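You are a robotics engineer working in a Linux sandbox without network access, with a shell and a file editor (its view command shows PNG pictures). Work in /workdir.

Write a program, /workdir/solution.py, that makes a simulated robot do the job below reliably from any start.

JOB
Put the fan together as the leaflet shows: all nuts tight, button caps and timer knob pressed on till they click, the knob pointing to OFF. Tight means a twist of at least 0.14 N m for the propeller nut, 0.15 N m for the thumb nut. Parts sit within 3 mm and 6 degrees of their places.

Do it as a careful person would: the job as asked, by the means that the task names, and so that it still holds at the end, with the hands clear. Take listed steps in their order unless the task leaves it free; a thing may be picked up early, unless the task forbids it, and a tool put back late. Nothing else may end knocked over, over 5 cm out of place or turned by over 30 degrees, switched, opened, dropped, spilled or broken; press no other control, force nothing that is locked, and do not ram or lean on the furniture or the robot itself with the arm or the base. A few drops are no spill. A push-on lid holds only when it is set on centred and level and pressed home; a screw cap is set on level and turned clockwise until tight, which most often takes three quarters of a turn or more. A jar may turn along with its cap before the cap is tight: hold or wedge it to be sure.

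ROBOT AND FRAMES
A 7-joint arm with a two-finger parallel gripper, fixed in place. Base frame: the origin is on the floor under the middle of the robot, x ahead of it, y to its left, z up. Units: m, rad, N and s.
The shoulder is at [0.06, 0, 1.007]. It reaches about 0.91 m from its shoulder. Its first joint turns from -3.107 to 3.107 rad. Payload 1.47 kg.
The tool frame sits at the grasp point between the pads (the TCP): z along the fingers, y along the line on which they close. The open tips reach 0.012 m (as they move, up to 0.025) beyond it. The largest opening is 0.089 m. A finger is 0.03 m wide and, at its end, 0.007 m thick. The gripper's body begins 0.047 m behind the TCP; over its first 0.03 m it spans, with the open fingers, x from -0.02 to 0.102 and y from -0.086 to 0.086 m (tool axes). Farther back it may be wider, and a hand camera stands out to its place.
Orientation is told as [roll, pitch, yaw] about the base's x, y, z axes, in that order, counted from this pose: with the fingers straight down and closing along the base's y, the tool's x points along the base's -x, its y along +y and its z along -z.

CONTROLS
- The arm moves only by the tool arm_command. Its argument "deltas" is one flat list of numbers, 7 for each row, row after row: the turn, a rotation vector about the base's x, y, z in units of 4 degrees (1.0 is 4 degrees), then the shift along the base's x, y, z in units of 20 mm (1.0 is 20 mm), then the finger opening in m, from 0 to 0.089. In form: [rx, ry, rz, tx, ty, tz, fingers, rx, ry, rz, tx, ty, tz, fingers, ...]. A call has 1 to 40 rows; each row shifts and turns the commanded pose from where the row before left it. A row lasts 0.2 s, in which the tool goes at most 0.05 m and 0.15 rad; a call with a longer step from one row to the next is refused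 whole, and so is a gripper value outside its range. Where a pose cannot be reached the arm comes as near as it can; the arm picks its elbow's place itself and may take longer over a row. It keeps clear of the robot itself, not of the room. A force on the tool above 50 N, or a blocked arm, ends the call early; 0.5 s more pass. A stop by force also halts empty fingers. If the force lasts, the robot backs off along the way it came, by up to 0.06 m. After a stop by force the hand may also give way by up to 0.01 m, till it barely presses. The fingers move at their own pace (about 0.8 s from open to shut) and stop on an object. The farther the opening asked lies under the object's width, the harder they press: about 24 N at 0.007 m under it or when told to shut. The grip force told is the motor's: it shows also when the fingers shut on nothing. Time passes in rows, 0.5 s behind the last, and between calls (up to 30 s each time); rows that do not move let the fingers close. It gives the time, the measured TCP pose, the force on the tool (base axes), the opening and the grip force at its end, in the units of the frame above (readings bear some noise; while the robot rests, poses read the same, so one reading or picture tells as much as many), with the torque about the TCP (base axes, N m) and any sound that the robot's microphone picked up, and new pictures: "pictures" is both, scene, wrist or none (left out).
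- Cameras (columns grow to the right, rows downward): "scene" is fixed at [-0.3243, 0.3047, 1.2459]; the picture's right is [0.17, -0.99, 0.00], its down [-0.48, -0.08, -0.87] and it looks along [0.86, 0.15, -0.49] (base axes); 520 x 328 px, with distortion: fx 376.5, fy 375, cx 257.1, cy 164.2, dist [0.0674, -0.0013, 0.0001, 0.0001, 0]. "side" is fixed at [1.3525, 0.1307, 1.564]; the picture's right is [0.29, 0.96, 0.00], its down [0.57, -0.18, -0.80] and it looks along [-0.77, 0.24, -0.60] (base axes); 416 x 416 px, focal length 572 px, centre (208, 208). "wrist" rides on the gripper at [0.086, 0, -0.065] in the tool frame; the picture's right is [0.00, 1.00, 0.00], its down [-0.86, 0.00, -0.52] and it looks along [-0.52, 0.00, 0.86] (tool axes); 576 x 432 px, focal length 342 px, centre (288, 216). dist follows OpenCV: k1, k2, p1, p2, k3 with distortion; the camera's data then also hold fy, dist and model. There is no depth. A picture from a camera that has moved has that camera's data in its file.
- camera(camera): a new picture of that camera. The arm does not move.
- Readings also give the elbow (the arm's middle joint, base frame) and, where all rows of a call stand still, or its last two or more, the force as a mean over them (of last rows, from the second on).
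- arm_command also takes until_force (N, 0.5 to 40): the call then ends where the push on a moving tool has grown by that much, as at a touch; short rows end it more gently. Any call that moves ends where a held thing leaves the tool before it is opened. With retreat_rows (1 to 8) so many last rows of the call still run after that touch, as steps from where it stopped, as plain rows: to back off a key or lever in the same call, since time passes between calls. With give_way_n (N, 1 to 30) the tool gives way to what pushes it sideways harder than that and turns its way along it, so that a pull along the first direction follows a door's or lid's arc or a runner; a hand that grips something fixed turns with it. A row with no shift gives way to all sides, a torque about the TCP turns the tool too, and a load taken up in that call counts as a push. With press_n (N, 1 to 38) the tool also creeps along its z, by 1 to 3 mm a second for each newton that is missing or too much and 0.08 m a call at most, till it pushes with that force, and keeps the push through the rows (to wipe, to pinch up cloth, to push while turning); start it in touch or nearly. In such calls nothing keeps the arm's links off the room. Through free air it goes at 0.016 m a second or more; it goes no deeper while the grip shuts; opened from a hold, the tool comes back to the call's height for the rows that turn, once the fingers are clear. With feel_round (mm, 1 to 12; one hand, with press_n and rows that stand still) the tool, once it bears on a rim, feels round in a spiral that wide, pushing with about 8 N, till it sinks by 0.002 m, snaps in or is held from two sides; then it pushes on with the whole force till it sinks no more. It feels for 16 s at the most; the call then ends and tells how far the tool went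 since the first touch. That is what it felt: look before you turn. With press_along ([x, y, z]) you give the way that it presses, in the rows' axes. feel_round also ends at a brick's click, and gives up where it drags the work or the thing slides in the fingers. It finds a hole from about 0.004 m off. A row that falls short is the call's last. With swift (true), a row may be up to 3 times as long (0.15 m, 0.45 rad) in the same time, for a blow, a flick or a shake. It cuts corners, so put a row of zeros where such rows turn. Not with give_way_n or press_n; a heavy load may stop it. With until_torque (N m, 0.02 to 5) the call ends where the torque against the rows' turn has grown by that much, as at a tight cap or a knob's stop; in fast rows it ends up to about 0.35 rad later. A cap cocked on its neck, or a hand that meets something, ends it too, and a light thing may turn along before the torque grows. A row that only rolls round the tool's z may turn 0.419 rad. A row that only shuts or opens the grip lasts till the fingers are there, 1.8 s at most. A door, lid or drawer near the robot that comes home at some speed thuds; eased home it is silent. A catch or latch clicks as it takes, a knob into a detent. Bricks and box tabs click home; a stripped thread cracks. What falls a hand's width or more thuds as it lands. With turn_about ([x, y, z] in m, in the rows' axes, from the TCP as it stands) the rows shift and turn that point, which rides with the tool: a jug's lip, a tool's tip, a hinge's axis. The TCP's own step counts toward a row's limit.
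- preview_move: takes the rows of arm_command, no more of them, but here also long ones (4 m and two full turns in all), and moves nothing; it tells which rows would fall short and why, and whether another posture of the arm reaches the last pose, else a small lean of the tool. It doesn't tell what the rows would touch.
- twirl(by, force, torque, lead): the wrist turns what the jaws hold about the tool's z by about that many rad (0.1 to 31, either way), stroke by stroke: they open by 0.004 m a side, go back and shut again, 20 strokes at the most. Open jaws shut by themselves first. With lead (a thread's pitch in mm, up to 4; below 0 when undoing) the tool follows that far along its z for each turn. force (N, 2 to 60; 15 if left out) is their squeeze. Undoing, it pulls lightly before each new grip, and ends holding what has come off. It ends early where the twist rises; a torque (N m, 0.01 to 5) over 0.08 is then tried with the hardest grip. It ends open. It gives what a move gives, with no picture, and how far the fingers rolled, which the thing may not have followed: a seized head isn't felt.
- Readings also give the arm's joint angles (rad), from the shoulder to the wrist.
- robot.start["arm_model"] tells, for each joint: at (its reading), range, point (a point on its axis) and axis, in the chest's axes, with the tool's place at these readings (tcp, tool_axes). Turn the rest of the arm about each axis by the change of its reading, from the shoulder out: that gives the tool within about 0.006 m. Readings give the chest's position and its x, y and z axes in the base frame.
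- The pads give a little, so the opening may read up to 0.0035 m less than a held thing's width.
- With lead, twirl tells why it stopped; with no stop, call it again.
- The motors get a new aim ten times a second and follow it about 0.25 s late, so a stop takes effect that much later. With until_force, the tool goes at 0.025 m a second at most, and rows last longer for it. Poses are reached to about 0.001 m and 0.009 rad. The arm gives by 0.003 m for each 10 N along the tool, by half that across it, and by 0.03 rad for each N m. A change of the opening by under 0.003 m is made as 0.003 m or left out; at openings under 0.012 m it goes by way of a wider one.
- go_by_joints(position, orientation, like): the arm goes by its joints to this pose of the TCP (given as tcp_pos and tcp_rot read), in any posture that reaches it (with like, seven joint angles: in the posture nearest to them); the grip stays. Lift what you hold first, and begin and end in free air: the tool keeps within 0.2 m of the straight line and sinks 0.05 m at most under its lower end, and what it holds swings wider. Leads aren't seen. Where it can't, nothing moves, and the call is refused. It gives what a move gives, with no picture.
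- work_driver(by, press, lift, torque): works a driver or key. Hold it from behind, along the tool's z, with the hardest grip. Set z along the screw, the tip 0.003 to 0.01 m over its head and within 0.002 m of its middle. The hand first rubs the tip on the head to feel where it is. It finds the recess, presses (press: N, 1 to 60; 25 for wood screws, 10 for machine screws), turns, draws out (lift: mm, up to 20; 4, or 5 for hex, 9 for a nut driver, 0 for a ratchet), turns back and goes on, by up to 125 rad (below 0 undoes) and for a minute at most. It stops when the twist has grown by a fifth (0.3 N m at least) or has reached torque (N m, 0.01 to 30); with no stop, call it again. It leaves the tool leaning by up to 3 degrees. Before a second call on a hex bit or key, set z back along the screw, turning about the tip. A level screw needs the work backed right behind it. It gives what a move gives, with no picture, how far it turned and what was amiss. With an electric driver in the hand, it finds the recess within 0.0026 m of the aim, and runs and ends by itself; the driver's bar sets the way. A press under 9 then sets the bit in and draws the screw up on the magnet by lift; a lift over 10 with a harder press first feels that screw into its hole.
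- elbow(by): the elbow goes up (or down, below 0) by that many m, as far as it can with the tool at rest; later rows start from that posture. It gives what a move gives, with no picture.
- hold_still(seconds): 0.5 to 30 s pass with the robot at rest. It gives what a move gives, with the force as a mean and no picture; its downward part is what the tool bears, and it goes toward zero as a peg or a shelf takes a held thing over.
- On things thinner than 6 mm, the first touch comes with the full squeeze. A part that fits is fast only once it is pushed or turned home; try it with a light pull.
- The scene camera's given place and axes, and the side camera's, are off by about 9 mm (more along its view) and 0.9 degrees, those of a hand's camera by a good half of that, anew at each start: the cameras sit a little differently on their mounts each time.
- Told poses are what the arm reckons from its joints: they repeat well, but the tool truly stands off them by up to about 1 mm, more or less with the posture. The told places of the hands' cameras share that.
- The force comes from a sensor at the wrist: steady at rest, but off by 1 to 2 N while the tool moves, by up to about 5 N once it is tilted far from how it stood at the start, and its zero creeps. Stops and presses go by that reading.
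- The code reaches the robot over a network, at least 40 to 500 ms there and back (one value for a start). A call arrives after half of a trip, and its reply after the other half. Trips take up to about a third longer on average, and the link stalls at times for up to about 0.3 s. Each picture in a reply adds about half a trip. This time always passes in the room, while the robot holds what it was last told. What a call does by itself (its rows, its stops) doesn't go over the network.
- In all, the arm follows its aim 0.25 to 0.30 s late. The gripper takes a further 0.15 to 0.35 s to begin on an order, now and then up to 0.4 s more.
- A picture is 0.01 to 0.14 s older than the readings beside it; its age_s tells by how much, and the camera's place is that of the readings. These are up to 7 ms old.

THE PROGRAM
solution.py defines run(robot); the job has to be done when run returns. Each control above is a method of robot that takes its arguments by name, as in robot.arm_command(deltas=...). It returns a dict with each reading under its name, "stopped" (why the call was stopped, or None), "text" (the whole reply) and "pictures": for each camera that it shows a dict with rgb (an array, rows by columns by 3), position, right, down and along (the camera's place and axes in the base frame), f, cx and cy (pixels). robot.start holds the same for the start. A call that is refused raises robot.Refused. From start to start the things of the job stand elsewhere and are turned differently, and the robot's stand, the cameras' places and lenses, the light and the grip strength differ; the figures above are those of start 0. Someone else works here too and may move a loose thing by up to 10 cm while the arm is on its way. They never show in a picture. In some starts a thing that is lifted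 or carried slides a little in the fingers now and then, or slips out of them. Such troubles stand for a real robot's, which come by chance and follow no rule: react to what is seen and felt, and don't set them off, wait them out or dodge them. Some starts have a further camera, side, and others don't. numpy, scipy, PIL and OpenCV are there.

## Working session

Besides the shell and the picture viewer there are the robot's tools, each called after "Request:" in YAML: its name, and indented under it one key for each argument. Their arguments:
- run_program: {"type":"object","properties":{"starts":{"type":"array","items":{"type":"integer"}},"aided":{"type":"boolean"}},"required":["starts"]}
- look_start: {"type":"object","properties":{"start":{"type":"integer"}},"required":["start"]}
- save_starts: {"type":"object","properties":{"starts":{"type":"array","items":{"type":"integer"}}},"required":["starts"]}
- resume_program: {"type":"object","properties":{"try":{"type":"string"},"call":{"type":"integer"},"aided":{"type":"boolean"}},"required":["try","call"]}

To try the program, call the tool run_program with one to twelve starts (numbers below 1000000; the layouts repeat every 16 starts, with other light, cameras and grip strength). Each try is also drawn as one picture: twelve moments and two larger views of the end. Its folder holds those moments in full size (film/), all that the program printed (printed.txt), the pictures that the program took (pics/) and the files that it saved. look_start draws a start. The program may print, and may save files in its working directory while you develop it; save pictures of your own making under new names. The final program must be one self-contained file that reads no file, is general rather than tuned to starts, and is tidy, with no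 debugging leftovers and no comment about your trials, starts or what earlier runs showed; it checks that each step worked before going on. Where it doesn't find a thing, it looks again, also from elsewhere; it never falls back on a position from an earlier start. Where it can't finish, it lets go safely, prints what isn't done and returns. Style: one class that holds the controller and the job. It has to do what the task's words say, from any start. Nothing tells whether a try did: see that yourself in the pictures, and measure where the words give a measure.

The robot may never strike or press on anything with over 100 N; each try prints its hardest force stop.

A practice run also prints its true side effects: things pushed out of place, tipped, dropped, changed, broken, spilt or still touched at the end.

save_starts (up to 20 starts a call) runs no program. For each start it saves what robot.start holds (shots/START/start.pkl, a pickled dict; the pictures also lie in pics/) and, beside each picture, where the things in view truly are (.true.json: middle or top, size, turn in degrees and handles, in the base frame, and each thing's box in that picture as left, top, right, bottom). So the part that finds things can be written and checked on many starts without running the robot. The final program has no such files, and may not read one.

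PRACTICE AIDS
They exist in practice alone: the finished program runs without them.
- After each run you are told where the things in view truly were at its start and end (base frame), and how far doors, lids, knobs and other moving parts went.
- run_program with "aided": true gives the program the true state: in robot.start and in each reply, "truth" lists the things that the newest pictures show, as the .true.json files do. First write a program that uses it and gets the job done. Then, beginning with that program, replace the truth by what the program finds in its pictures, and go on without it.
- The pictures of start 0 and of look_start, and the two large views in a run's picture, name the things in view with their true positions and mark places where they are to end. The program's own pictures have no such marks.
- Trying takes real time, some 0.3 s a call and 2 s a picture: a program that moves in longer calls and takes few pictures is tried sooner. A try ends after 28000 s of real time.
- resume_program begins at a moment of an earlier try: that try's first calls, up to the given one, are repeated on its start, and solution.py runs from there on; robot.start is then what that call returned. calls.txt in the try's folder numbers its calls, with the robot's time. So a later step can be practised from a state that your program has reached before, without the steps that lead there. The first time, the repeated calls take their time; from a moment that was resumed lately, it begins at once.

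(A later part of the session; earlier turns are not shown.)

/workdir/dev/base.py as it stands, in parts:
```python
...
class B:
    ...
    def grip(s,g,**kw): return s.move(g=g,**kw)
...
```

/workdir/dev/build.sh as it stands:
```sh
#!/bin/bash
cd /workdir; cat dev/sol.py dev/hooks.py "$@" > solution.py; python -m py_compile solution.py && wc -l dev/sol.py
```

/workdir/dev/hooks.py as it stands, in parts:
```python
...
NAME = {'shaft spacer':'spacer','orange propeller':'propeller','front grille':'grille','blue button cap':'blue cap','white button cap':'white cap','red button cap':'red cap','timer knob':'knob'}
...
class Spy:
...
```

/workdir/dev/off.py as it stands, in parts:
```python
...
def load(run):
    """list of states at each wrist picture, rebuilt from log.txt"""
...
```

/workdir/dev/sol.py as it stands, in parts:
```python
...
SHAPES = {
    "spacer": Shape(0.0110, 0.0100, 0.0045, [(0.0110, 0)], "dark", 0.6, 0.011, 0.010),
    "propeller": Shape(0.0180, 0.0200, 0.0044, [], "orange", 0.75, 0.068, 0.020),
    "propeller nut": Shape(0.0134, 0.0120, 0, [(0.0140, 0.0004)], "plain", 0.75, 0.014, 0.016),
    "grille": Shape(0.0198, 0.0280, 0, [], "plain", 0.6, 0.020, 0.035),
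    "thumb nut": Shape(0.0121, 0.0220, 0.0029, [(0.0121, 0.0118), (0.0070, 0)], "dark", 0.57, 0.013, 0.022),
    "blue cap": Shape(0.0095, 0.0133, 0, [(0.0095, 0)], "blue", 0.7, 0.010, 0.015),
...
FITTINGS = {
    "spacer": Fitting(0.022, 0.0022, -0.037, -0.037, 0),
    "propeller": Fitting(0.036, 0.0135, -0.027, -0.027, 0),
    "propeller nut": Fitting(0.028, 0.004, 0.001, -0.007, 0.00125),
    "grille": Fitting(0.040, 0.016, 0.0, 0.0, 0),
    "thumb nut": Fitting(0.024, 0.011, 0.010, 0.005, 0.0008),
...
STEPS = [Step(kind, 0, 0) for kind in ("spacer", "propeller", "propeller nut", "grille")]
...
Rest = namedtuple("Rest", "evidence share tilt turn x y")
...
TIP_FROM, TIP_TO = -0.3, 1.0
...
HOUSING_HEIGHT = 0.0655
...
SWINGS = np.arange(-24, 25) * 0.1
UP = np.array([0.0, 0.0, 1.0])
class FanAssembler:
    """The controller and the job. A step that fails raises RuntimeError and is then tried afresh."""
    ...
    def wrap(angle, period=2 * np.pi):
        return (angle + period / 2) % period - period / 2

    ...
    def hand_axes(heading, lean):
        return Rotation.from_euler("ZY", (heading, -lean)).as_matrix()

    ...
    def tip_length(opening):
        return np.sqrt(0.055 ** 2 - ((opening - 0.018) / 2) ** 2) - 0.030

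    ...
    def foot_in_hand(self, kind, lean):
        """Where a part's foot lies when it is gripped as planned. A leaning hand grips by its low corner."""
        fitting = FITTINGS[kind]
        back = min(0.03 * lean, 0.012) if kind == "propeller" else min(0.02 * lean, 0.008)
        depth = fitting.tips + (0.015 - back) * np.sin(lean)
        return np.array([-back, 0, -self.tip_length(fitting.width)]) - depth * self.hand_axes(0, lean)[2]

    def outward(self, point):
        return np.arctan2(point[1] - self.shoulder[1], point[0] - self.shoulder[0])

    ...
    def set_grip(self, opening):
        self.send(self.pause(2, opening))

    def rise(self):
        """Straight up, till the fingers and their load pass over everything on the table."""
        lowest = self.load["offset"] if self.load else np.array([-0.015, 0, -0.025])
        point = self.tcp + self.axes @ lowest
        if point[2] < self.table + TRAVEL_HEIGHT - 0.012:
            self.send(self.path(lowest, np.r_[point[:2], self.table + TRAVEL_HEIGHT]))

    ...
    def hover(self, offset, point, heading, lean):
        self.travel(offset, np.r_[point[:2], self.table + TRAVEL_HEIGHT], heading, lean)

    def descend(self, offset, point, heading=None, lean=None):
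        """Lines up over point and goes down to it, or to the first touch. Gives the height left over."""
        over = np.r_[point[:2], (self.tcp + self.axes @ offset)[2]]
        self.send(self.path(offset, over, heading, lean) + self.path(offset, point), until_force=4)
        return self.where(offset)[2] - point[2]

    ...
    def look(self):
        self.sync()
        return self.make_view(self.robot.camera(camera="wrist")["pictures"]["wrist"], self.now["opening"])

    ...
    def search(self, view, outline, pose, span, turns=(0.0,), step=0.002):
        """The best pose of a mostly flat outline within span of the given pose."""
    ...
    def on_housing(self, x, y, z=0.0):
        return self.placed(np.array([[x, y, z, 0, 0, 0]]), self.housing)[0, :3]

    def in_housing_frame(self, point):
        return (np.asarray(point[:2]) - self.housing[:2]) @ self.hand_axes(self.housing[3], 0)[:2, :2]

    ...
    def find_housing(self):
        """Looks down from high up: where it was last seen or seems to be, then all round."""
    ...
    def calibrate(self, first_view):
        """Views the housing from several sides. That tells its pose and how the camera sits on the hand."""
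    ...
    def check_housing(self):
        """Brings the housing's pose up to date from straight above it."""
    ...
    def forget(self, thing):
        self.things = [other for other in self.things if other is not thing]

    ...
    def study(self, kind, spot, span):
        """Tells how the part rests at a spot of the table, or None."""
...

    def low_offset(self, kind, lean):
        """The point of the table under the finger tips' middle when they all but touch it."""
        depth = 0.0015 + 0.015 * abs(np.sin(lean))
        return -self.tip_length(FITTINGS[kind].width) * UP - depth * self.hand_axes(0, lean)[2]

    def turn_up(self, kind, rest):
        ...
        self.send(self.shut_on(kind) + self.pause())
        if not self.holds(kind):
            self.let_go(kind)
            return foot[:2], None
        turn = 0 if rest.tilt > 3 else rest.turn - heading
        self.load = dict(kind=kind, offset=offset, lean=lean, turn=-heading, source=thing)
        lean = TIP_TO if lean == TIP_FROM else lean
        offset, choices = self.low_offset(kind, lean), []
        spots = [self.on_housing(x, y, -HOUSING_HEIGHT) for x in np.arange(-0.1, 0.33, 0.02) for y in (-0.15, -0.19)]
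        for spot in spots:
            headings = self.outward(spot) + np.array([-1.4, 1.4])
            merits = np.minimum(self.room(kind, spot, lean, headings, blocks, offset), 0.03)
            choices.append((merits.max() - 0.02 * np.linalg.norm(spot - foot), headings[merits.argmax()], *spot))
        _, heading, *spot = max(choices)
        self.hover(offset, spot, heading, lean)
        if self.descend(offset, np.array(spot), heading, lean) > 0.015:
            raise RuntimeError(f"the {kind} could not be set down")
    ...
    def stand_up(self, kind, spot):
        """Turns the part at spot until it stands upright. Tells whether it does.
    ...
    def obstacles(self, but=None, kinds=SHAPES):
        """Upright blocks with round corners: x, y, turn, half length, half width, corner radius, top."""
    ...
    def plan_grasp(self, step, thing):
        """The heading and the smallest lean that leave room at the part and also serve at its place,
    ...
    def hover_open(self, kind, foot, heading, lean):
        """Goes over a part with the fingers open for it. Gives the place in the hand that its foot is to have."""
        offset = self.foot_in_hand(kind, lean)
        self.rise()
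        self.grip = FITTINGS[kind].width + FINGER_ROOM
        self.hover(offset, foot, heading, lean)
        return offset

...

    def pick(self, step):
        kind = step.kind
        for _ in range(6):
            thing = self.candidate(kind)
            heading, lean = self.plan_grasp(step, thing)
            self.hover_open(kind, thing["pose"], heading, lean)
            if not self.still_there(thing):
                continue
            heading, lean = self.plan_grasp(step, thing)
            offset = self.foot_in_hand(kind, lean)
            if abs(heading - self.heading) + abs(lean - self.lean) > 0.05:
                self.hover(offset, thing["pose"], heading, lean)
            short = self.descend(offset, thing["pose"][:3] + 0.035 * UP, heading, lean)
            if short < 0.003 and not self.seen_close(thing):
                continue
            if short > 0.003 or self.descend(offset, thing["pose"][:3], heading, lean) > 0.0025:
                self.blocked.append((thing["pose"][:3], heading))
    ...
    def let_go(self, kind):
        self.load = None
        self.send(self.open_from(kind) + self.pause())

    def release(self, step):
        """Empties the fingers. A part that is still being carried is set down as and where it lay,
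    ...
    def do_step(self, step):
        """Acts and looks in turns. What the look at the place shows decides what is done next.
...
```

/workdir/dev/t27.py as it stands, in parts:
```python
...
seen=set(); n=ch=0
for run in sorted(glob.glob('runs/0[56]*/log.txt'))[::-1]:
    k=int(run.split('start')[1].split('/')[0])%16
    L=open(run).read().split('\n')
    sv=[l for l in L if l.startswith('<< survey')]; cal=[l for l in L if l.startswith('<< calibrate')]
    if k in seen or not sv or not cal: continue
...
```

```bash
cd /workdir && python - <<'E'
s=open('dev/sol.py').read()
a=s[s.index('    def low_offset(self'):s.index('        spots = [self.on_housing(x, y, -HOUSING_HEIGHT) for x in np.arange(-0.1, 0.33, 0.02)')]
b='''    def low_offset(self, kind, lean, ahead=0.0):
        """The point of the table this far ahead of the finger tips' middle when they all but touch the table."""
        below = np.array([ahead, 0, -0.0015 - 0.015 * abs(np.sin(lean))])
        return below @ self.hand_axes(0, lean) - self.tip_length(FITTINGS[kind].width) * UP

    def plan_low_grasp(self, kind, rest, blocks):
        """Heading, lean and shift for gripping a fallen part: across its axis and ready to tip it up
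        where there is room for that, else in any way that keeps clear of its neighbours."""
        foot = np.array([rest.x, rest.y, self.table])
        headings = self.outward(foot) + SWINGS + self.wrap(rest.turn - self.outward(foot), 0.1)
        choices = []
        for lean, ahead in [(TIP_FROM, 0)] * (rest.tilt > 0) + [(0, 0), (0, -0.006), (0.2, 0), (0.2, 0.006), (0.4, 0)]:
            period, cost = (2 * np.pi, 1) if lean == TIP_FROM else (np.pi, 0.003)
            askew = (0 < rest.tilt < 3) & (np.abs(self.wrap(headings - rest.turn, period)) > 0.05)
            rooms = self.room(kind, foot, lean, headings, blocks, self.low_offset(kind, lean, ahead))
            merit = np.minimum(np.minimum(rooms, 4 * rooms), 0.008) - cost * askew
            merit -= 0.01 * lean + 0.3 * abs(ahead) + 0.0005 * np.abs(SWINGS)
            choices.append((merit.max(), headings[merit.argmax()], lean, ahead))
        if max(choices)[0] < -0.5:
            raise RuntimeError(f"the fallen {kind} is out of reach")
        return max(choices)[1:]

    def turn_up(self, kind, rest):
        """Grips a fallen part, tips it up by leaning the hand, and sets it down in the clear.
        One that lies awkwardly is only moved there. Gives the new spot and the way that its top was left to lean."""
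        foot = np.array([rest.x, rest.y, self.table])
        thing = dict(kind=kind, pose=np.r_[foot, 0])
        blocks = self.obstacles(thing)
        heading, lean, ahead = self.plan_low_grasp(kind, rest, blocks)
        offset = self.low_offset(kind, lean, ahead)
        self.hover_open(kind, foot, heading, lean)
        if self.descend(offset, foot, heading, lean) < 0.005:
            self.set_grip(0.002)
        if not 0.006 < self.now["opening"] < FITTINGS[kind].width + 0.009:
            self.let_go(kind)
            self.check_housing()
            return foot[:2], None
        turn = 0 if rest.tilt > 3 else rest.turn - heading
        self.load = dict(kind=kind, offset=offset, lean=lean, turn=-heading, source=thing)
        lean = TIP_TO if lean == TIP_FROM else lean
        offset, choices = self.low_offset(kind, lean, ahead), []
'''
s=s.replace(a,b)
a='''    def pick(self, step):
'''
b='''    def pull_clear(self, thing, heading, lean):
        """Moves a small part into the clear if the housing is in the way of its grip. Tells whether it did."""
        kind, foot = thing["kind"], thing["pose"][:3]
        room = self.room(kind, foot, lean, [heading], self.obstacles()[:1])[0]
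        if room > 0 or "on_fan" in thing or not SHAPES[kind].rims:
            return False
        self.forget(thing)
        self.stand_up(kind, self.turn_up(kind, Rest(0, 0, 0, 0, *foot[:2]))[0])
        return True

    def pick(self, step):
'''
assert a in s; s=s.replace(a,b)
a='''            heading, lean = self.plan_grasp(step, thing)
            offset = self.foot_in_hand(kind, lean)
'''
b='''            heading, lean = self.plan_grasp(step, thing)
            if self.pull_clear(thing, heading, lean):
                continue
            offset = self.foot_in_hand(kind, lean)
'''
assert a in s; s=s.replace(a,b)
open('dev/sol.py','w').write(s)
E
awk 'length>120' dev/sol.py
cat > dev/t29.py <<'E'
from off import *
import sol_072
seen=set(); rooms=[]
for run in sorted(glob.glob('runs/0[56]*/log.txt'))[::-1]:
    k=int(run.split('start')[1].split('/')[0])%16
    L=open(run).read().split('\n')
    sv=[l for l in L if l.startswith('<< survey')]; cal=[l for l in L if l.startswith('<< calibrate')]
    if k in seen or not sv or not cal: continue
    seen.add(k)
    A=FanAssembler(R); A.housing=np.array(eval(re.search(r'\[.*?\]',cal[0])[0]))
    A.things=[dict(kind=a,pose=np.r_[b,0.74,0],score=c) for a,b,c in eval(sv[0][sv[0].index('[('):])]
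    for i,st in enumerate(STEPS):
        A.done=STEPS[:i]
        for th in [t for t in A.things if t['kind']==st.kind]:
            h,l=A.plan_grasp(st,th); rooms.append((round(A.room(st.kind,th['pose'][:3],l,[h],A.obstacles()[:1])[0]*1000,1),k,st.kind))
        A.forget(max([t for t in A.things if t['kind']==st.kind],key=lambda t:t['score']))
print('least room to the housing in the layouts',[(float(a),b,c) for a,b,c in sorted(rooms)[:6]])
A=FanAssembler(R); A.housing=np.array([0.2333,0.5633,0.8055,0]); A.done=STEPS[:7]
for name,(x,y) in dict(front=(0,-0.1053),front20=(0,-0.112),front35=(0.1,-0.125),left=(-0.105,-0.02),right=(0.16,-0.02),free=(0,-0.17)).items():
    p=A.on_housing(x,y,-HOUSING_HEIGHT); out=[]
    th=dict(kind='thumb nut',pose=np.r_[p,0]); h,l=A.plan_grasp(STEPS[7],th)
    print(name,'usual grip',round(h,1),l,round(A.room('thumb nut',p,l,[h],A.obstacles())[0]*1000))
    for tilt,turn in [(0,0),(np.pi,0)]+[(1.17,t) for t in np.arange(8)*np.pi/4+0.13]:
        h,l,a=A.plan_low_grasp('thumb nut',Rest(0,0,tilt,turn,*p[:2]),A.obstacles())
        out.append(f"{turn:.1f}>{h:.1f},{l},{a*1000:.0f}:{A.room('thumb nut',p,l,[h],A.obstacles(),A.low_offset('thumb nut',l,a))[0]*1000:.0f}")
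    print('  ',*out)
B=sol_072.FanAssembler(R)
print([np.abs(A.low_offset('knob',l)-B.low_offset('knob',l)).max() for l in (-0.3,0,0.4,1)])
E
python dev/t29.py; cat tmp/drop.py
```

```text
least room to the housing in the layouts [(7.8, 10, 'red cap'), (8.0, 8, 'white cap'), (8.1, 0, 'thumb nut'), (8.1, 0, 'thumb nut'), (8.1, 0, 'thumb nut'), (8.1, 5, 'knob')]
front usual grip 1.6 0.0 -2
   0.0>1.6,0.2,6:5 0.0>1.6,0.2,6:5 0.1>1.5,0.2,6:5 0.9>1.6,0.2,6:5 1.7>1.7,0.2,6:3 2.5>1.6,0.2,6:5 3.3>1.6,0.2,6:6 4.1>1.6,0.2,6:5 4.8>1.5,0.2,6:5 5.6>1.5,0.2,6:5
front20 usual grip 1.6 0.1 3
   0.0>1.4,0.2,6:8 0.0>1.4,0.2,6:8 0.1>1.4,0.2,6:9 0.9>1.4,0.2,6:9 1.7>1.7,0.2,6:9 2.5>1.4,0.2,6:8 3.3>1.6,0.2,0:6 4.1>1.5,0.2,6:10 4.8>1.7,0.2,6:8 5.6>1.4,0.2,6:9
front35 usual grip 1.4 0.0 9
   0.0>1.4,0,0:8 0.0>-1.1,-0.3,0:10 0.1>1.4,0,0:8 0.9>1.4,0,0:8 1.7>-1.4,0,0:10 2.5>1.4,0,0:8 3.3>1.4,0,0:8 4.1>1.4,0,0:7 4.8>1.7,0.2,0:14 5.6>1.4,0,0:8
left usual grip 3.1 0.0 -1
   0.0>-0.0,0.2,6:6 0.0>-0.0,0.2,6:6 0.1>3.1,0,-6:5 0.9>3.1,0,-6:4 1.7>0.0,0.2,6:6 2.5>-0.0,0.2,6:6 3.3>3.2,0,-6:4 4.1>3.2,0,-6:5 4.8>3.1,0,-6:5 5.6>3.1,0,-6:5
right usual grip 0.0 0.0 -1
   0.0>0.0,0,-6:5 0.0>0.0,0,-6:5 0.1>3.2,0.2,6:4 0.9>0.0,0,-6:5 1.7>0.0,0,-6:5 2.5>-0.0,0,-6:5 3.3>-0.0,0,-6:4 4.1>-0.0,0,-6:3 4.8>3.1,0.2,6:6 5.6>0.0,0,-6:4
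free usual grip 1.3 0.0 10
   0.0>1.3,0,0:14 0.0>-0.0,-0.3,0:11 0.1>0.1,-0.3,0:7 0.9>0.9,0.2,0:20 1.7>1.7,0,0:24 2.5>2.5,0,0:8 3.3>3.3,-0.3,0:14 4.1>1.0,0.2,0:21 4.8>1.7,0,0:24 5.6>-0.7,-0.3,0:30
[np.float64(0.0), np.float64(0.0), np.float64(0.0), np.float64(0.0)]
_set_on = FanAssembler.set_on
def _drop(self, step):
    seen = self.__dict__.setdefault('dropped', [])
    if step.kind in DROP and step.kind not in seen:
        seen.append(step.kind); L = self.load
        rng = np.random.default_rng(int(self.housing[0]*1e5) + len(seen))
        src = L['source']['pose'][:3]; seat = self.seat(step, 0); d = (src - seat) * [1, 1, 0]; d /= np.linalg.norm(d)
        spot = seat + d * rng.uniform(0.012, 0.06) if step.x == 0 else self.on_housing(rng.uniform(-0.05, 0.11), rng.uniform(-0.06, 0.06))
        self.hover(L['offset'], spot, self.outward(spot), L['lean'])
        self.set_grip(0.07); self.look(); self.load = None
        T = [t for t in self.robot.truth if NAME.get(t['name'], t['name']) == step.kind]
        if T:
            t = min(T, key=lambda t: np.linalg.norm(np.subtract(t['centre'][:2], spot[:2])))
            print('DROP', step.kind, np.round(self.in_housing_frame(t['centre']), 3), round(t['foot_top_z'][0] - self.housing[2], 3), t['tilt'])
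        raise RuntimeError('dropped ' + step.kind)
    return _set_on(self, step)
FanAssembler.set_on = _drop
_do = FanAssembler.do_step
def _do2(self, step):
    try: _do(self, step)
    except RuntimeError as e: print('FAILED', e)
```

```bash
cd /workdir && python - <<'E'
s=open('dev/sol.py').read()
a='''        thing = dict(kind=kind, pose=np.r_[foot, 0])
'''
b='''        thing = dict(kind=kind, pose=np.r_[foot, 0], score=0, range=1)
'''
assert a in s; s=s.replace(a,b)
open('dev/sol.py','w').write(s)
E
cat > tmp/wall.py <<'E'

STEPS[:] = [STEPS[i] for i in (0, 1, 2, 3, 8, 11)]
_set_on = FanAssembler.set_on
def _wall(self, step):
    seen = self.__dict__.setdefault('dropped', []); kind = step.kind
    if not SHAPES[kind].rims or kind in seen:
        return _set_on(self, step)
    seen.append(kind)
    mode = (len(seen) + int(abs(self.mount[0]) * 1e6)) % 4
    src = self.load['source']; self.release(step); self.forget(src)
    rest = Rest(0, 0, 0, 0, *src['pose'][:2])
    if mode:
        spot, _ = self.turn_up(kind, rest._replace(tilt=np.pi)); rest = self.study(kind, spot, 0.045)
    foot = np.array([rest.x, rest.y, self.table]); out = self.outward(foot); blocks = self.obstacles()
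    off = self.low_offset(kind, 0.2, 0.007)
    hs = out + SWINGS if not mode else np.array([out + self.wrap(rest.turn + (0, 0, np.pi / 2, 0.8)[mode] + k * np.pi - out) for k in (0, 1)])
    h = hs[np.argmax(np.minimum(self.room(kind, foot, 0.2, hs, blocks, off), 0.01) - 0.002 * abs(hs - out))]
    self.hover_open(kind, foot, h, 0.2); self.descend(off, foot, h, 0.2); self.set_grip(0.002)
    self.load = dict(kind=kind, offset=off, lean=0.2, turn=-h, source=src)
    spots = [self.on_housing(x, -0.09 - max(SHAPES[kind].girth, 0.012) - 0.002, -HOUSING_HEIGHT) for x in np.arange(-0.05, 0.11, 0.01)]
    h = self.housing[3] + np.pi / 2
    spot = max(spots, key=lambda p: self.room(kind, p, 0.2, [h], blocks[1:], off)[0])
    self.hover(off, spot, h, 0.2); self.descend(off, spot, h, 0.2); self.let_go(kind); self.rise(); self.look()
    T = [t for t in self.robot.truth if NAME.get(t['name'], t['name']) == kind]
    print('WALL', kind, mode, *[(np.round(self.in_housing_frame(t['centre']), 3), t['tilt']) for t in T], np.round(self.housing, 3))
    raise RuntimeError('put ' + kind)
FanAssembler.set_on = _wall
_do = FanAssembler.do_step
def _do2(self, step):
    try: _do(self, step)
    except RuntimeError as e: print('FAILED', e)
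FanAssembler.do_step = _do2
E
sed -i 's/stand_up turn_up.\.split/stand_up turn_up plan_low_grasp pull_clear'"'"'.split/' dev/hooks.py; grep -c plan_low_grasp dev/hooks.py; dev/build.sh tmp/wall.py
```

```text
1
1330 dev/sol.py
```

Request:
run_program:
  starts: [400,403,406,409]
  aided: true

```text
start 400: the program ran to its end; ended at 2061 s after 774 calls; force stops 0; side effects: none; picture: runs/073_start400/film.png
truly, at the start (base frame, m): shaft spacer middle [0.297, 0.386, 0.745], turned 95.0 degrees; orange propeller middle [0.645, 0.419, 0.75], turned 39.0 degrees; front grille middle [0.55, 0.613, 0.757], turned 0.0 degrees; propeller nut middle [0.393, 0.44, 0.748], turned -11.0 degrees; thumb nut middle [0.141, 0.345, 0.751], turned -76.0 degrees; thumb nut middle [0.112, 0.423, 0.751], turned -170.0 degrees; thumb nut middle [0.336, 0.437, 0.751], turned 101.0 degrees; thumb nut middle [0.193, 0.384, 0.751], turned 174.0 degrees; red button cap middle [0.257, 0.37, 0.747], turned -173.0 degrees; white button cap middle [0.144, 0.483, 0.747], turned 65.0 degrees; blue button cap middle [0.469, 0.465, 0.747], turned 134.0 degrees; timer knob middle [0.438, 0.382, 0.749], turned 83.0 degrees; cork seal middle [-0.025, 0.41, 0.744], turned 0.0 degrees; burner collar middle [-0.115, 0.41, 0.753], turned 0.0 degrees; filler cap middle [0.045, 0.41, 0.748], turned 0.0 degrees; lamp tank middle [-0.056, 0.56, 0.773], turned 0.0 degrees
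truly, at the end (base frame, m): shaft spacer middle [0.286, 0.563, 0.773], turned -158.0 degrees; orange propeller middle [0.284, 0.564, 0.788], turned 74.0 degrees; front grille middle [0.285, 0.563, 0.823], turned 0.0 degrees; propeller nut middle [0.235, 0.445, 0.753], turned -88.0 degrees; thumb nut middle [0.527, 0.371, 0.75], turned -5.0 degrees; thumb nut middle [0.528, 0.414, 0.75], turned -139.0 degrees; thumb nut middle [0.336, 0.437, 0.751], turned 101.0 degrees; thumb nut middle [0.193, 0.384, 0.751], turned 174.0 degrees; red button cap middle [0.265, 0.349, 0.747], turned 176.0 degrees; white button cap middle [0.144, 0.483, 0.747], turned 65.0 degrees; blue button cap middle [0.402, 0.496, 0.816], turned 151.0 degrees; timer knob middle [0.401, 0.616, 0.818], turned 0.0 degrees; fan housing middle [0.313, 0.563, 0.781], turned 0.0 degrees; leaflet middle [0.384, 0.795, 0.873], turned 0.0 degrees; glass chimney middle [0.095, 0.63, 0.802], turned 0.0 degrees; smoke cap middle [0.09, 0.49, 0.754], turned 0.0 degrees
WALL spacer 1 (array([-0.04 , -0.103]), 90) [ 0.286  0.565  0.806 -0.001]
put spacer
stopped in row 24: the held thing left the tool; the commanded pose is now the measured one
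WALL propeller nut 2 (array([-0.051, -0.106]), 86) [0.286 0.563 0.806 0.006]
put propeller nut
the propeller nut was not found
the propeller nut was not found
the propeller nut was not found
the propeller nut was not found
the propeller nut was not found
FAILED the propeller nut is not home
the blue cap could not be set down
WALL knob 0 (array([-0.035, -0.19 ]), 180) [0.286 0.563 0.806 0.005]
put knob
done 6 sim 2060.0 real 2841

start 403: the program ran to its end; ended at 3696 s after 2545 calls; force stops 0; side effects: none; picture: runs/073_start403/film.png
truly, at the start (base frame, m): shaft spacer middle [0.355, 0.431, 0.745], turned -101.0 degrees; orange propeller middle [0.633, 0.423, 0.75], turned -28.0 degrees; front grille middle [0.55, 0.613, 0.757], turned 0.0 degrees; propeller nut middle [0.247, 0.431, 0.748], turned 151.0 degrees; thumb nut middle [0.405, 0.388, 0.751], turned 177.0 degrees; thumb nut middle [0.308, 0.436, 0.751], turned 79.0 degrees; thumb nut middle [0.177, 0.411, 0.751], turned -118.0 degrees; thumb nut middle [0.11, 0.428, 0.751], turned -155.0 degrees; red button cap middle [0.292, 0.378, 0.747], turned 9.0 degrees; white button cap middle [0.465, 0.345, 0.747], turned 119.0 degrees; blue button cap middle [0.252, 0.382, 0.747], turned 78.0 degrees; timer knob middle [0.496, 0.415, 0.749], turned 18.0 degrees; fan housing middle [0.313, 0.565, 0.781], turned 0.0 degrees
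truly, at the end (base frame, m): shaft spacer middle [0.285, 0.565, 0.773], turned -52.0 degrees; orange propeller middle [0.285, 0.568, 0.788], turned 2.0 degrees; front grille middle [0.285, 0.565, 0.823], turned 0.0 degrees; propeller nut middle [0.579, 0.509, 0.748], turned 65.0 degrees; thumb nut middle [0.405, 0.388, 0.751], turned 177.0 degrees; thumb nut middle [0.308, 0.436, 0.751], turned 79.0 degrees; thumb nut middle [0.177, 0.411, 0.751], turned -118.0 degrees; thumb nut middle [0.55, 0.365, 0.752], turned -152.0 degrees; red button cap middle [0.292, 0.378, 0.747], turned 9.0 degrees; white button cap middle [0.465, 0.345, 0.747], turned 119.0 degrees; blue button cap middle [0.401, 0.497, 0.816], turned 114.0 degrees; timer knob middle [0.401, 0.617, 0.818], turned 0.0 degrees; fan housing middle [0.313, 0.565, 0.781], turned 0.0 degrees; leaflet middle [0.383, 0.795, 0.873], turned 0.0 degrees; glass chimney middle [0.095, 0.63, 0.802], turned 0.0 degrees; smoke cap middle [0.09, 0.49, 0.754], turned 0.0 degrees
WALL spacer 1 (array([ 0.089, -0.104]), 90) [ 0.285  0.565  0.805 -0.003]
put spacer
WALL propeller nut 2 (array([-0.051, -0.108]), 86) [ 0.285  0.565  0.805 -0.003]
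put propeller nut
the propeller nut was not found
it found no way there; nothing moved
the propeller nut was not found
the propeller nut could not be set down
the propeller nut could not be picked up
the propeller nut could not be picked up
FAILED the propeller nut is not home
the blue cap could not be set down
WALL knob 0 (array([-0.051, -0.109]), 0) [ 0.286  0.565  0.806 -0.003]
put knob
done 6 sim 3695.7 real 5442

start 406: the program ran to its end; ended at 2272 s after 921 calls; force stops 0; side effects: none; picture: runs/073_start406/film.png
truly, at the start (base frame, m): shaft spacer middle [0.137, 0.401, 0.745], turned 101.0 degrees; orange propeller middle [0.572, 0.403, 0.75], turned 165.0 degrees; front grille middle [0.5, 0.613, 0.757], turned 0.0 degrees; propeller nut middle [0.274, 0.368, 0.748], turned 6.0 degrees; thumb nut middle [0.298, 0.424, 0.751], turned 11.0 degrees; thumb nut middle [0.172, 0.444, 0.751], turned -7.0 degrees; thumb nut middle [0.448, 0.492, 0.751], turned -12.0 degrees; thumb nut middle [0.242, 0.416, 0.751], turned 114.0 degrees; red button cap middle [0.321, 0.349, 0.747], turned 169.0 degrees; white button cap middle [0.11, 0.545, 0.747], turned 156.0 degrees; blue button cap middle [0.086, 0.49, 0.747], turned -91.0 degrees; timer knob middle [0.383, 0.346, 0.749], turned 111.0 degrees; filler cap middle [-0.005, 0.41, 0.748], turned 0.0 degrees; smoke cap middle [0.04, 0.49, 0.754], turned 0.0 degrees; fan housing middle [0.263, 0.565, 0.781], turned 0.0 degrees; glass chimney middle [0.045, 0.63, 0.802], turned 0.0 degrees
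truly, at the end (base frame, m): shaft spacer middle [0.236, 0.565, 0.773], turned 12.0 degrees; orange propeller middle [0.235, 0.562, 0.788], turned -161.0 degrees; front grille middle [0.235, 0.566, 0.823], turned 0.0 degrees; propeller nut middle [0.244, 0.454, 0.753], turned 0.0 degrees; thumb nut middle [0.298, 0.424, 0.751], turned 11.0 degrees; thumb nut middle [0.163, 0.447, 0.751], turned -27.0 degrees; thumb nut middle [0.448, 0.492, 0.751], turned -12.0 degrees; thumb nut middle [0.243, 0.415, 0.751], turned 114.0 degrees; red button cap middle [0.321, 0.349, 0.747], turned 169.0 degrees; white button cap middle [0.11, 0.545, 0.747], turned 156.0 degrees; blue button cap middle [0.246, 0.466, 0.775], turned 100.0 degrees; timer knob middle [0.119, 0.14, 0.055], turned 180.0 degrees; fan housing middle [0.263, 0.565, 0.781], turned 0.0 degrees; leaflet middle [0.335, 0.794, 0.873], turned 0.0 degrees; glass chimney middle [0.045, 0.63, 0.802], turned 0.0 degrees; smoke cap middle [0.04, 0.49, 0.754], turned 0.0 degrees
WALL spacer 0 (array([ 0.01 , -0.104]), 0) [ 0.234  0.565  0.808 -0.001]
put spacer
WALL propeller nut 1 (array([ 0.011, -0.11 ]), 86) [0.233 0.565 0.808 0.   ]
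put propeller nut
the propeller nut was not found
the propeller nut was not found
it found no way there; nothing moved
the propeller nut was not found
the propeller nut was not found
the propeller nut was not found
FAILED the propeller nut is not home
WALL blue cap 2 (array([ 0.011, -0.104]), 90) [0.233 0.565 0.808 0.002]
put blue cap
the blue cap was not found
the blue cap was not found
the blue cap was not found
the blue cap was not found
the blue cap was not found
FAILED the blue cap is not home
WALL knob 3 (array([-0.214, -0.37 ]), 34) [ 0.235  0.565  0.808 -0.005]
put knob
the knob was not found
it found no way there; nothing moved
it found no way there; nothing moved
it found no way there; nothing moved
it found no way there; nothing moved
the knob was not found
the knob was not found
the knob was not found
the knob was not found
FAILED the knob is not home
done 6 sim 2271.4 real 3437

start 409: the program ran to its end; ended at 415 s after 166 calls; force stops 0; side effects: fan spinner on the floor; picture: runs/073_start409/film.png
truly, at the start (base frame, m): shaft spacer middle [0.218, 0.362, 0.745], turned -21.0 degrees; orange propeller middle [0.501, 0.382, 0.75], turned 0.0 degrees; front grille middle [0.523, 0.557, 0.757], turned 3.0 degrees; propeller nut middle [0.357, 0.316, 0.748], turned -84.0 degrees; thumb nut middle [0.032, 0.494, 0.751], turned -72.0 degrees; thumb nut middle [0.255, 0.317, 0.751], turned -15.0 degrees; thumb nut middle [0.098, 0.391, 0.751], turned -65.0 degrees; thumb nut middle [0.316, 0.363, 0.751], turned 173.0 degrees; red button cap middle [0.063, 0.324, 0.747], turned 130.0 degrees; white button cap middle [0.613, 0.421, 0.747], turned 59.0 degrees; blue button cap middle [0.403, 0.373, 0.747], turned 70.0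 degrees; timer knob middle [0.123, 0.303, 0.749], turned -69.0 degrees; smoke cap middle [0.04, 0.44, 0.754], turned 0.0 degrees; fan housing middle [0.263, 0.515, 0.781], turned 0.0 degrees; filler cap middle [-0.005, 0.36, 0.748], turned 0.0 degrees; glass chimney middle [0.045, 0.58, 0.802], turned 0.0 degrees
truly, at the end (base frame, m): shaft spacer middle [0.236, 0.513, 0.773], turned 50.0 degrees; orange propeller middle [0.234, 0.516, 0.788], turned 33.0 degrees; front grille middle [0.523, 0.557, 0.757], turned 3.0 degrees; propeller nut middle [0.026, 0.286, 0.008], turned 100.0 degrees; thumb nut middle [0.032, 0.494, 0.751], turned -72.0 degrees; thumb nut middle [0.255, 0.317, 0.751], turned -15.0 degrees; thumb nut middle [0.098, 0.391, 0.751], turned -65.0 degrees; thumb nut middle [0.316, 0.363, 0.751], turned 173.0 degrees; red button cap middle [0.063, 0.324, 0.747], turned 130.0 degrees; white button cap middle [0.613, 0.421, 0.747], turned 59.0 degrees; blue button cap middle [0.403, 0.373, 0.747], turned 70.0 degrees; timer knob middle [0.123, 0.303, 0.749], turned -69.0 degrees; fan housing middle [0.263, 0.513, 0.781], turned 0.0 degrees; leaflet middle [0.335, 0.744, 0.873], turned 0.0 degrees
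WALL spacer 2 (array([-0.03 , -0.103]), 0) [ 0.235  0.514  0.806 -0.004]
put spacer
  File "solution.py", line 1300, in do_step
    self.bring(step)
    ~~~~~~~~~~^^^^^^
  File "solution.py", line 1276, in bring
    self.set_on(step)
    ~~~~~~~~~~~^^^^^^
  File "solution.py", line 1411, in _wall
    foot = np.array([rest.x, rest.y, self.table]); out = self.outward(foot); blocks = self.obstacles()
                     ^^^^^^
AttributeError: 'NoneType' object has no attribute 'x'

done 2 sim 414.0 real 551
```

```bash
cd /workdir && cp dev/sol_072.py solution.py; for d in runs/073_*; do echo "== $d"; cat $d/printed.txt; done
```

```text
== runs/073_start400
WALL spacer 1 (array([-0.04 , -0.103]), 90) [ 0.286  0.565  0.806 -0.001]
put spacer
stopped in row 24: the held thing left the tool; the commanded pose is now the measured one
WALL propeller nut 2 (array([-0.051, -0.106]), 86) [0.286 0.563 0.806 0.006]
put propeller nut
the propeller nut was not found
the propeller nut was not found
the propeller nut was not found
the propeller nut was not found
the propeller nut was not found
FAILED the propeller nut is not home
the blue cap could not be set down
WALL knob 0 (array([-0.035, -0.19 ]), 180) [0.286 0.563 0.806 0.005]
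put knob
done 6 sim 2060.0 real 2841
== runs/073_start403
WALL spacer 1 (array([ 0.089, -0.104]), 90) [ 0.285  0.565  0.805 -0.003]
put spacer
WALL propeller nut 2 (array([-0.051, -0.108]), 86) [ 0.285  0.565  0.805 -0.003]
put propeller nut
the propeller nut was not found
it found no way there; nothing moved
the propeller nut was not found
the propeller nut could not be set down
the propeller nut could not be picked up
the propeller nut could not be picked up
FAILED the propeller nut is not home
the blue cap could not be set down
WALL knob 0 (array([-0.051, -0.109]), 0) [ 0.286  0.565  0.806 -0.003]
put knob
done 6 sim 3695.7 real 5442
== runs/073_start406
WALL spacer 0 (array([ 0.01 , -0.104]), 0) [ 0.234  0.565  0.808 -0.001]
put spacer
WALL propeller nut 1 (array([ 0.011, -0.11 ]), 86) [0.233 0.565 0.808 0.   ]
put propeller nut
the propeller nut was not found
the propeller nut was not found
it found no way there; nothing moved
the propeller nut was not found
the propeller nut was not found
the propeller nut was not found
FAILED the propeller nut is not home
WALL blue cap 2 (array([ 0.011, -0.104]), 90) [0.233 0.565 0.808 0.002]
put blue cap
the blue cap was not found
the blue cap was not found
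the blue cap was not found
the blue cap was not found
the blue cap was not found
FAILED the blue cap is not home
WALL knob 3 (array([-0.214, -0.37 ]), 34) [ 0.235  0.565  0.808 -0.005]
put knob
the knob was not found
it found no way there; nothing moved
it found no way there; nothing moved
it found no way there; nothing moved
it found no way there; nothing moved
the knob was not found
the knob was not found
the knob was not found
the knob was not found
FAILED the knob is not home
done 6 sim 2271.4 real 3437
== runs/073_start409
WALL spacer 2 (array([-0.03 , -0.103]), 0) [ 0.235  0.514  0.806 -0.004]
put spacer
  File "solution.py", line 1300, in do_step
    self.bring(step)
    ~~~~~~~~~~^^^^^^
  File "solution.py", line 1276, in bring
    self.set_on(step)
    ~~~~~~~~~~~^^^^^^
  File "solution.py", line 1411, in _wall
    foot = np.array([rest.x, rest.y, self.table]); out = self.outward(foot); blocks = self.obstacles()
                     ^^^^^^
AttributeError: 'NoneType' object has no attribute 'x'

done 2 sim 414.0 real 551
```

```bash
cd /workdir && for r in 400 403; do grep -n -B9 "turn_up the blue cap could not" runs/073_start$r/log.txt | cut -c1-235; echo; done; grep -h "plan_low_grasp\|pull_clear  True\|<< stand_up" runs/073_start40[069]/log.txt | cut -c1-60 | head -40 | tr '\n' ';'
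```

```text
921-  #616 1610.8 4  p [0.4829, 0.4715, 0.9111] r [0.0, 0.002, -2.504] F [0.0, -0.1, 0.2] T 0.0 op 0.0308 0.1 J [1.16, 0.66, -0.46, 1.34, 0.3, 1.21, 0.04]  
922-  #617 1613.3 6  p [0.4844, 0.4715, 0.9101] r [0.005, -0.3, -3.042] F [0.6, 0.1, 0.1] T -0.01 op 0.0308 0.1 J [0.93, 0.97, -0.41, 0.77, 0.49, 1.71, 0.55]  
923-  #618 1620.9 4 {'until_force': 4} p [0.4905, 0.4721, 0.7713] r [0.005, -0.299, -3.04] F [0.2, -0.1, 0.1] T -0.01 op 0.0308 0.0 J [0.97, 1.09, -0.41, 0.96, 0.54, 1.42, 0.47]  
924-<< descend  0.0009 
925-  #619 1623.0 2  p [0.4905, 0.4721, 0.7713] r [0.005, -0.299, -3.04] F [0.2, 0.1, 0.1] T 0.0 op 0.0188 24.5 J [0.97, 1.09, -0.41, 0.96, 0.54, 1.42, 0.47]  
926-  #620 1624.9 4  p [0.4905, 0.472, 0.9162] r [0.007, -0.3, -3.042] F [0.3, -0.1, -0.6] T -0.01 op 0.0188 25.1 J [0.89, 1.02, -0.38, 0.66, 0.48, 1.76, 0.57]  
927-  #621 1630.0 20  p [0.5184, 0.3968, 0.9149] r [0.007, 1.007, -0.988] F [1.3, 0.4, 0.2] T 0.17 op 0.0188 25.0 J [0.46, 0.65, -0.09, 1.5, 1.05, 1.44, -2.19]  
928-  #622 1636.7 5 {'until_force': 4} p [0.5185, 0.3969, 0.7868] r [0.005, 1.005, -0.99] F [0.8, 0.6, 0.6] T 0.15 op 0.0188 24.6 J [0.46, 0.88, -0.08, 1.48, 1.1, 1.32, -2.36] STOP stopped in row 5: the force on the tool changed by as 
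929-<< descend  0.0187 
930:!! turn_up the blue cap could not be set down

3509-  #2426 3468.0 3  p [0.252, 0.3813, 0.9099] r [0.0, -0.002, -2.74] F [-0.3, -0.9, -1.0] T -0.01 op 0.0308 0.1 J [0.88, -0.07, 0.22, 2.29, 0.02, 0.92, 0.69]  
3510-  #2427 3469.4 4  p [0.2534, 0.3828, 0.9097] r [-0.003, -0.296, -2.739] F [-0.6, -0.4, -0.7] T 0.0 op 0.0308 0.0 J [0.84, 0.12, 0.18, 2.05, 0.16, 1.22, 0.55]  
3511-  #2428 3475.8 4 {'until_force': 4} p [0.2589, 0.3843, 0.77] r [-0.002, -0.296, -2.739] F [-0.8, -0.4, -0.9] T 0.01 op 0.0308 0.1 J [0.84, 0.38, 0.19, 2.15, 0.14, 0.86, 0.52]  
3512-<< descend  0.0002 
3513-  #2429 3477.2 2  p [0.259, 0.3843, 0.7702] r [-0.002, -0.296, -2.739] F [-0.6, -0.5, -0.1] T 0.0 op 0.0189 27.9 J [0.84, 0.38, 0.19, 2.15, 0.14, 0.86, 0.52]  
3514-  #2430 3478.6 4  p [0.259, 0.3847, 0.9149] r [-0.002, -0.298, -2.738] F [-0.6, -0.5, -1.1] T 0.0 op 0.0189 28.4 J [0.81, 0.13, 0.21, 2.02, 0.15, 1.24, 0.55]  
3515-  #2431 3482.7 18  p [0.5546, 0.3559, 0.9128] r [-0.001, 1.005, -1.084] F [-0.5, -0.2, -1.1] T -0.05 op 0.0189 27.6 J [0.32, 0.67, -0.02, 1.49, 1.01, 1.42, -2.17]  
3516-  #2432 3489.2 5 {'until_force': 4} p [0.5549, 0.3565, 0.7827] r [0.007, 1.011, -1.077] F [-0.3, -0.5, -0.9] T -0.03 op 0.0189 27.8 J [0.32, 0.9, -0.01, 1.46, 1.06, 1.3, -2.34] STOP stopped in row 5: the force on the tool changed 
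3517-<< descend  0.0153 
3518:!! turn_up the blue cap could not be set down

<< plan_low_grasp  [0.5, -0.3, 0] ;<< plan_low_grasp  [1.5708, 0.2, 0.006] ;<< plan_low_grasp  [2.3562, 0, 0] ;<< plan_low_grasp  [-1.2, -0.3, 0] ;<< stand_up  False ;<< plan_low_grasp  [1.3, -0.3, 0] ;<< stand_up  False ;<< plan_low_grasp  [1.4, -0.3, 0] ;<< stand_up  True ;<< stand_up  False ;<< stand_up  True ;<< stand_up  False ;<< stand_up  False ;<< stand_up  False ;<< stand_up  False ;<< stand_up  False ;<< stand_up  False ;<< stand_up  False ;<< stand_up  False ;<< stand_up  False ;<< stand_up  False ;<< stand_up  False ;<< stand_up  False ;<< stand_up  False ;<< stand_up  False ;<< stand_up  False ;<< plan_low_grasp  [0.1, -0.3, 0] ;<< plan_low_grasp  [2.3, -0.3, 0] ;<< plan_low_grasp  [2.3562, 0, 0] ;<< plan_low_grasp  [-0.6713, -0.3, 0] ;<< stand_up  True ;<< plan_low_grasp  [1.6, 0.2, 0.006] ;<< stand_up  True ;<< pull_clear  True ;<< plan_low_grasp  [0.4, -0.3, 0] ;<< stand_up  False ;<< stand_up  False ;<< stand_up  False ;<< stand_up  False ;<< stand_up  False ;
```

```bash
cd /workdir && N=$(awk '$4=="camera" && $1<303' runs/072_start294/calls.txt | tail -6 | head -1 | cut -d' ' -f1); echo $N; awk -v n=$N '$1>=n-3 && $1<=n+3' runs/072_start294/calls.txt
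python - <<'E'
import pickle
s=pickle.load(open('/workdir/shots/0/start.pkl','rb'))
open('/workdir/tmp/resume.py','w').write(f'''
ROUNDS = 2
def run(robot):
    S = Spy(robot); S.start = dict(robot.start); S.start.setdefault("arm_model", dict(point={[list(map(float,p)) for p in s["arm_model"]["point"]]}))
    A = FanAssembler(S); A.done = STEPS[:7]
    try:
        A.calibrate(A.find_housing()); print(A.housing); A.do_step(STEPS[7]); A.rise(); print(A.housing)
    except Exception: print(traceback.format_exc()[-400:])
''')
E
dev/build.sh tmp/resume.py
```

```text
283
280 742.2 s arm_command
281 742.4 s camera
282 744.8 s arm_command
283 745.1 s camera
284 747.6 s arm_command
285 747.9 s camera
286 749.8 s arm_command
1330 dev/sol.py
```

Request:
resume_program:
  try: "072_start294"
  call: 283

```text
start 294: the program ran to its end; ended at 1093 s after 127 calls; force stops 0; side effects: none; picture: runs/074_start294/film.png
truly, at the start (base frame, m): shaft spacer middle [0.137, 0.401, 0.745], turned 101.0 degrees; orange propeller middle [0.572, 0.403, 0.75], turned 165.0 degrees; front grille middle [0.5, 0.613, 0.757], turned 0.0 degrees; propeller nut middle [0.274, 0.368, 0.748], turned 6.0 degrees; thumb nut middle [0.298, 0.424, 0.751], turned 11.0 degrees; thumb nut middle [0.172, 0.444, 0.751], turned -7.0 degrees; thumb nut middle [0.448, 0.492, 0.751], turned -12.0 degrees; thumb nut middle [0.242, 0.416, 0.751], turned 114.0 degrees; red button cap middle [0.321, 0.349, 0.747], turned 169.0 degrees; white button cap middle [0.11, 0.545, 0.747], turned 156.0 degrees; blue button cap middle [0.086, 0.49, 0.747], turned -91.0 degrees; timer knob middle [0.383, 0.346, 0.749], turned 111.0 degrees; filler cap middle [-0.005, 0.41, 0.748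], turned 0.0 degrees; cork seal middle [-0.075, 0.41, 0.744], turned 0.0 degrees; smoke cap middle [0.04, 0.49, 0.754], turned 0.0 degrees; burner collar middle [-0.165, 0.41, 0.753], turned 0.0 degrees
truly, at the end (base frame, m): shaft spacer middle [0.234, 0.564, 0.773], turned 95.0 degrees; orange propeller middle [0.234, 0.562, 0.788], turned -161.0 degrees; front grille middle [0.234, 0.565, 0.823], turned -1.0 degrees; propeller nut middle [0.234, 0.565, 0.806], turned -175.0 degrees; thumb nut middle [0.305, 0.635, 0.821], turned 111.0 degrees; thumb nut middle [0.162, 0.494, 0.821], turned 98.0 degrees; thumb nut middle [0.304, 0.493, 0.821], turned 89.0 degrees; thumb nut middle [0.163, 0.636, 0.821], turned 174.0 degrees; red button cap middle [0.321, 0.349, 0.747], turned 169.0 degrees; white button cap middle [0.11, 0.545, 0.747], turned 156.0 degrees; blue button cap middle [0.086, 0.49, 0.747], turned -91.0 degrees; timer knob middle [0.383, 0.346, 0.749], turned 111.0 degrees; fan housing middle [0.261, 0.564, 0.781], turned 0.0 degrees; glass chimney middle [0.045, 0.63, 0.802], turned 0.0 degrees; leaflet middle [0.335, 0.795, 0.873], turned 0.0 degrees; smoke cap middle [0.04, 0.49, 0.754], turned 0.0 degrees
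[ 0.2334  0.5635  0.8057 -0.006 ]
[ 0.2328  0.5642  0.8057 -0.0088]
```

```bash
cd /workdir && cp dev/sol_072.py solution.py; grep -h "plan_low\|<< study\|<< stand_up\|!!\|<< suspects\|<< inspect" $(ls -d runs/074*)/log.txt | cut -c1-150
```

```text
<< suspects  [[0.2275, 0.4626]] 
<< study  [28.6736, 0.725, 1.17, 0.1309, 0.2275, 0.4576] 
<< plan_low_grasp  [1.5309, 0.2, 0.006] 
<< study  [18.3723, 0.6107, 1.5708, 0.9163, 0.2312, 0.3815] 
<< plan_low_grasp  [0.9163, 0, 0] 
<< study  [22.0239, 0.6402, 1.5708, 2.618, 0.2102, 0.3736] 
<< plan_low_grasp  [2.618, -0.3, 0] 
<< study  [21.3952, 0.6778, 0.0, 0.0, 0.1612, 0.3748] 
<< stand_up  True 
<< inspect  [0.0093, False] 
<< inspect  [0.0048, True] 
```

```bash
cd /workdir && cp dev/sol.py solution.py && cp dev/sol.py dev/sol_075.py && tail -5 solution.py && grep -c "log(" solution.py; uptime; ps aux --sort=-%cpu | head -4 | cut -c1-150
```

```text
        self.rise()


def run(robot):
    FanAssembler(robot).assemble()
1
 07:51:47 up 21:51,  0 users,  load average: 0.15, 0.12, 0.09
USER       PID %CPU %MEM    VSZ   RSS TTY      STAT START   TIME COMMAND
root         1  0.8  0.3  69416 14500 ?        S<Ll Dec27  11:44 /process_api --firecracker-init --addr 0.0.0.0:2024 --max-ws-buffer-size 32768 --bloc
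root     16679  0.3  0.0      0     0 ?        I    07:42   0:02 [kdamond.0]
```

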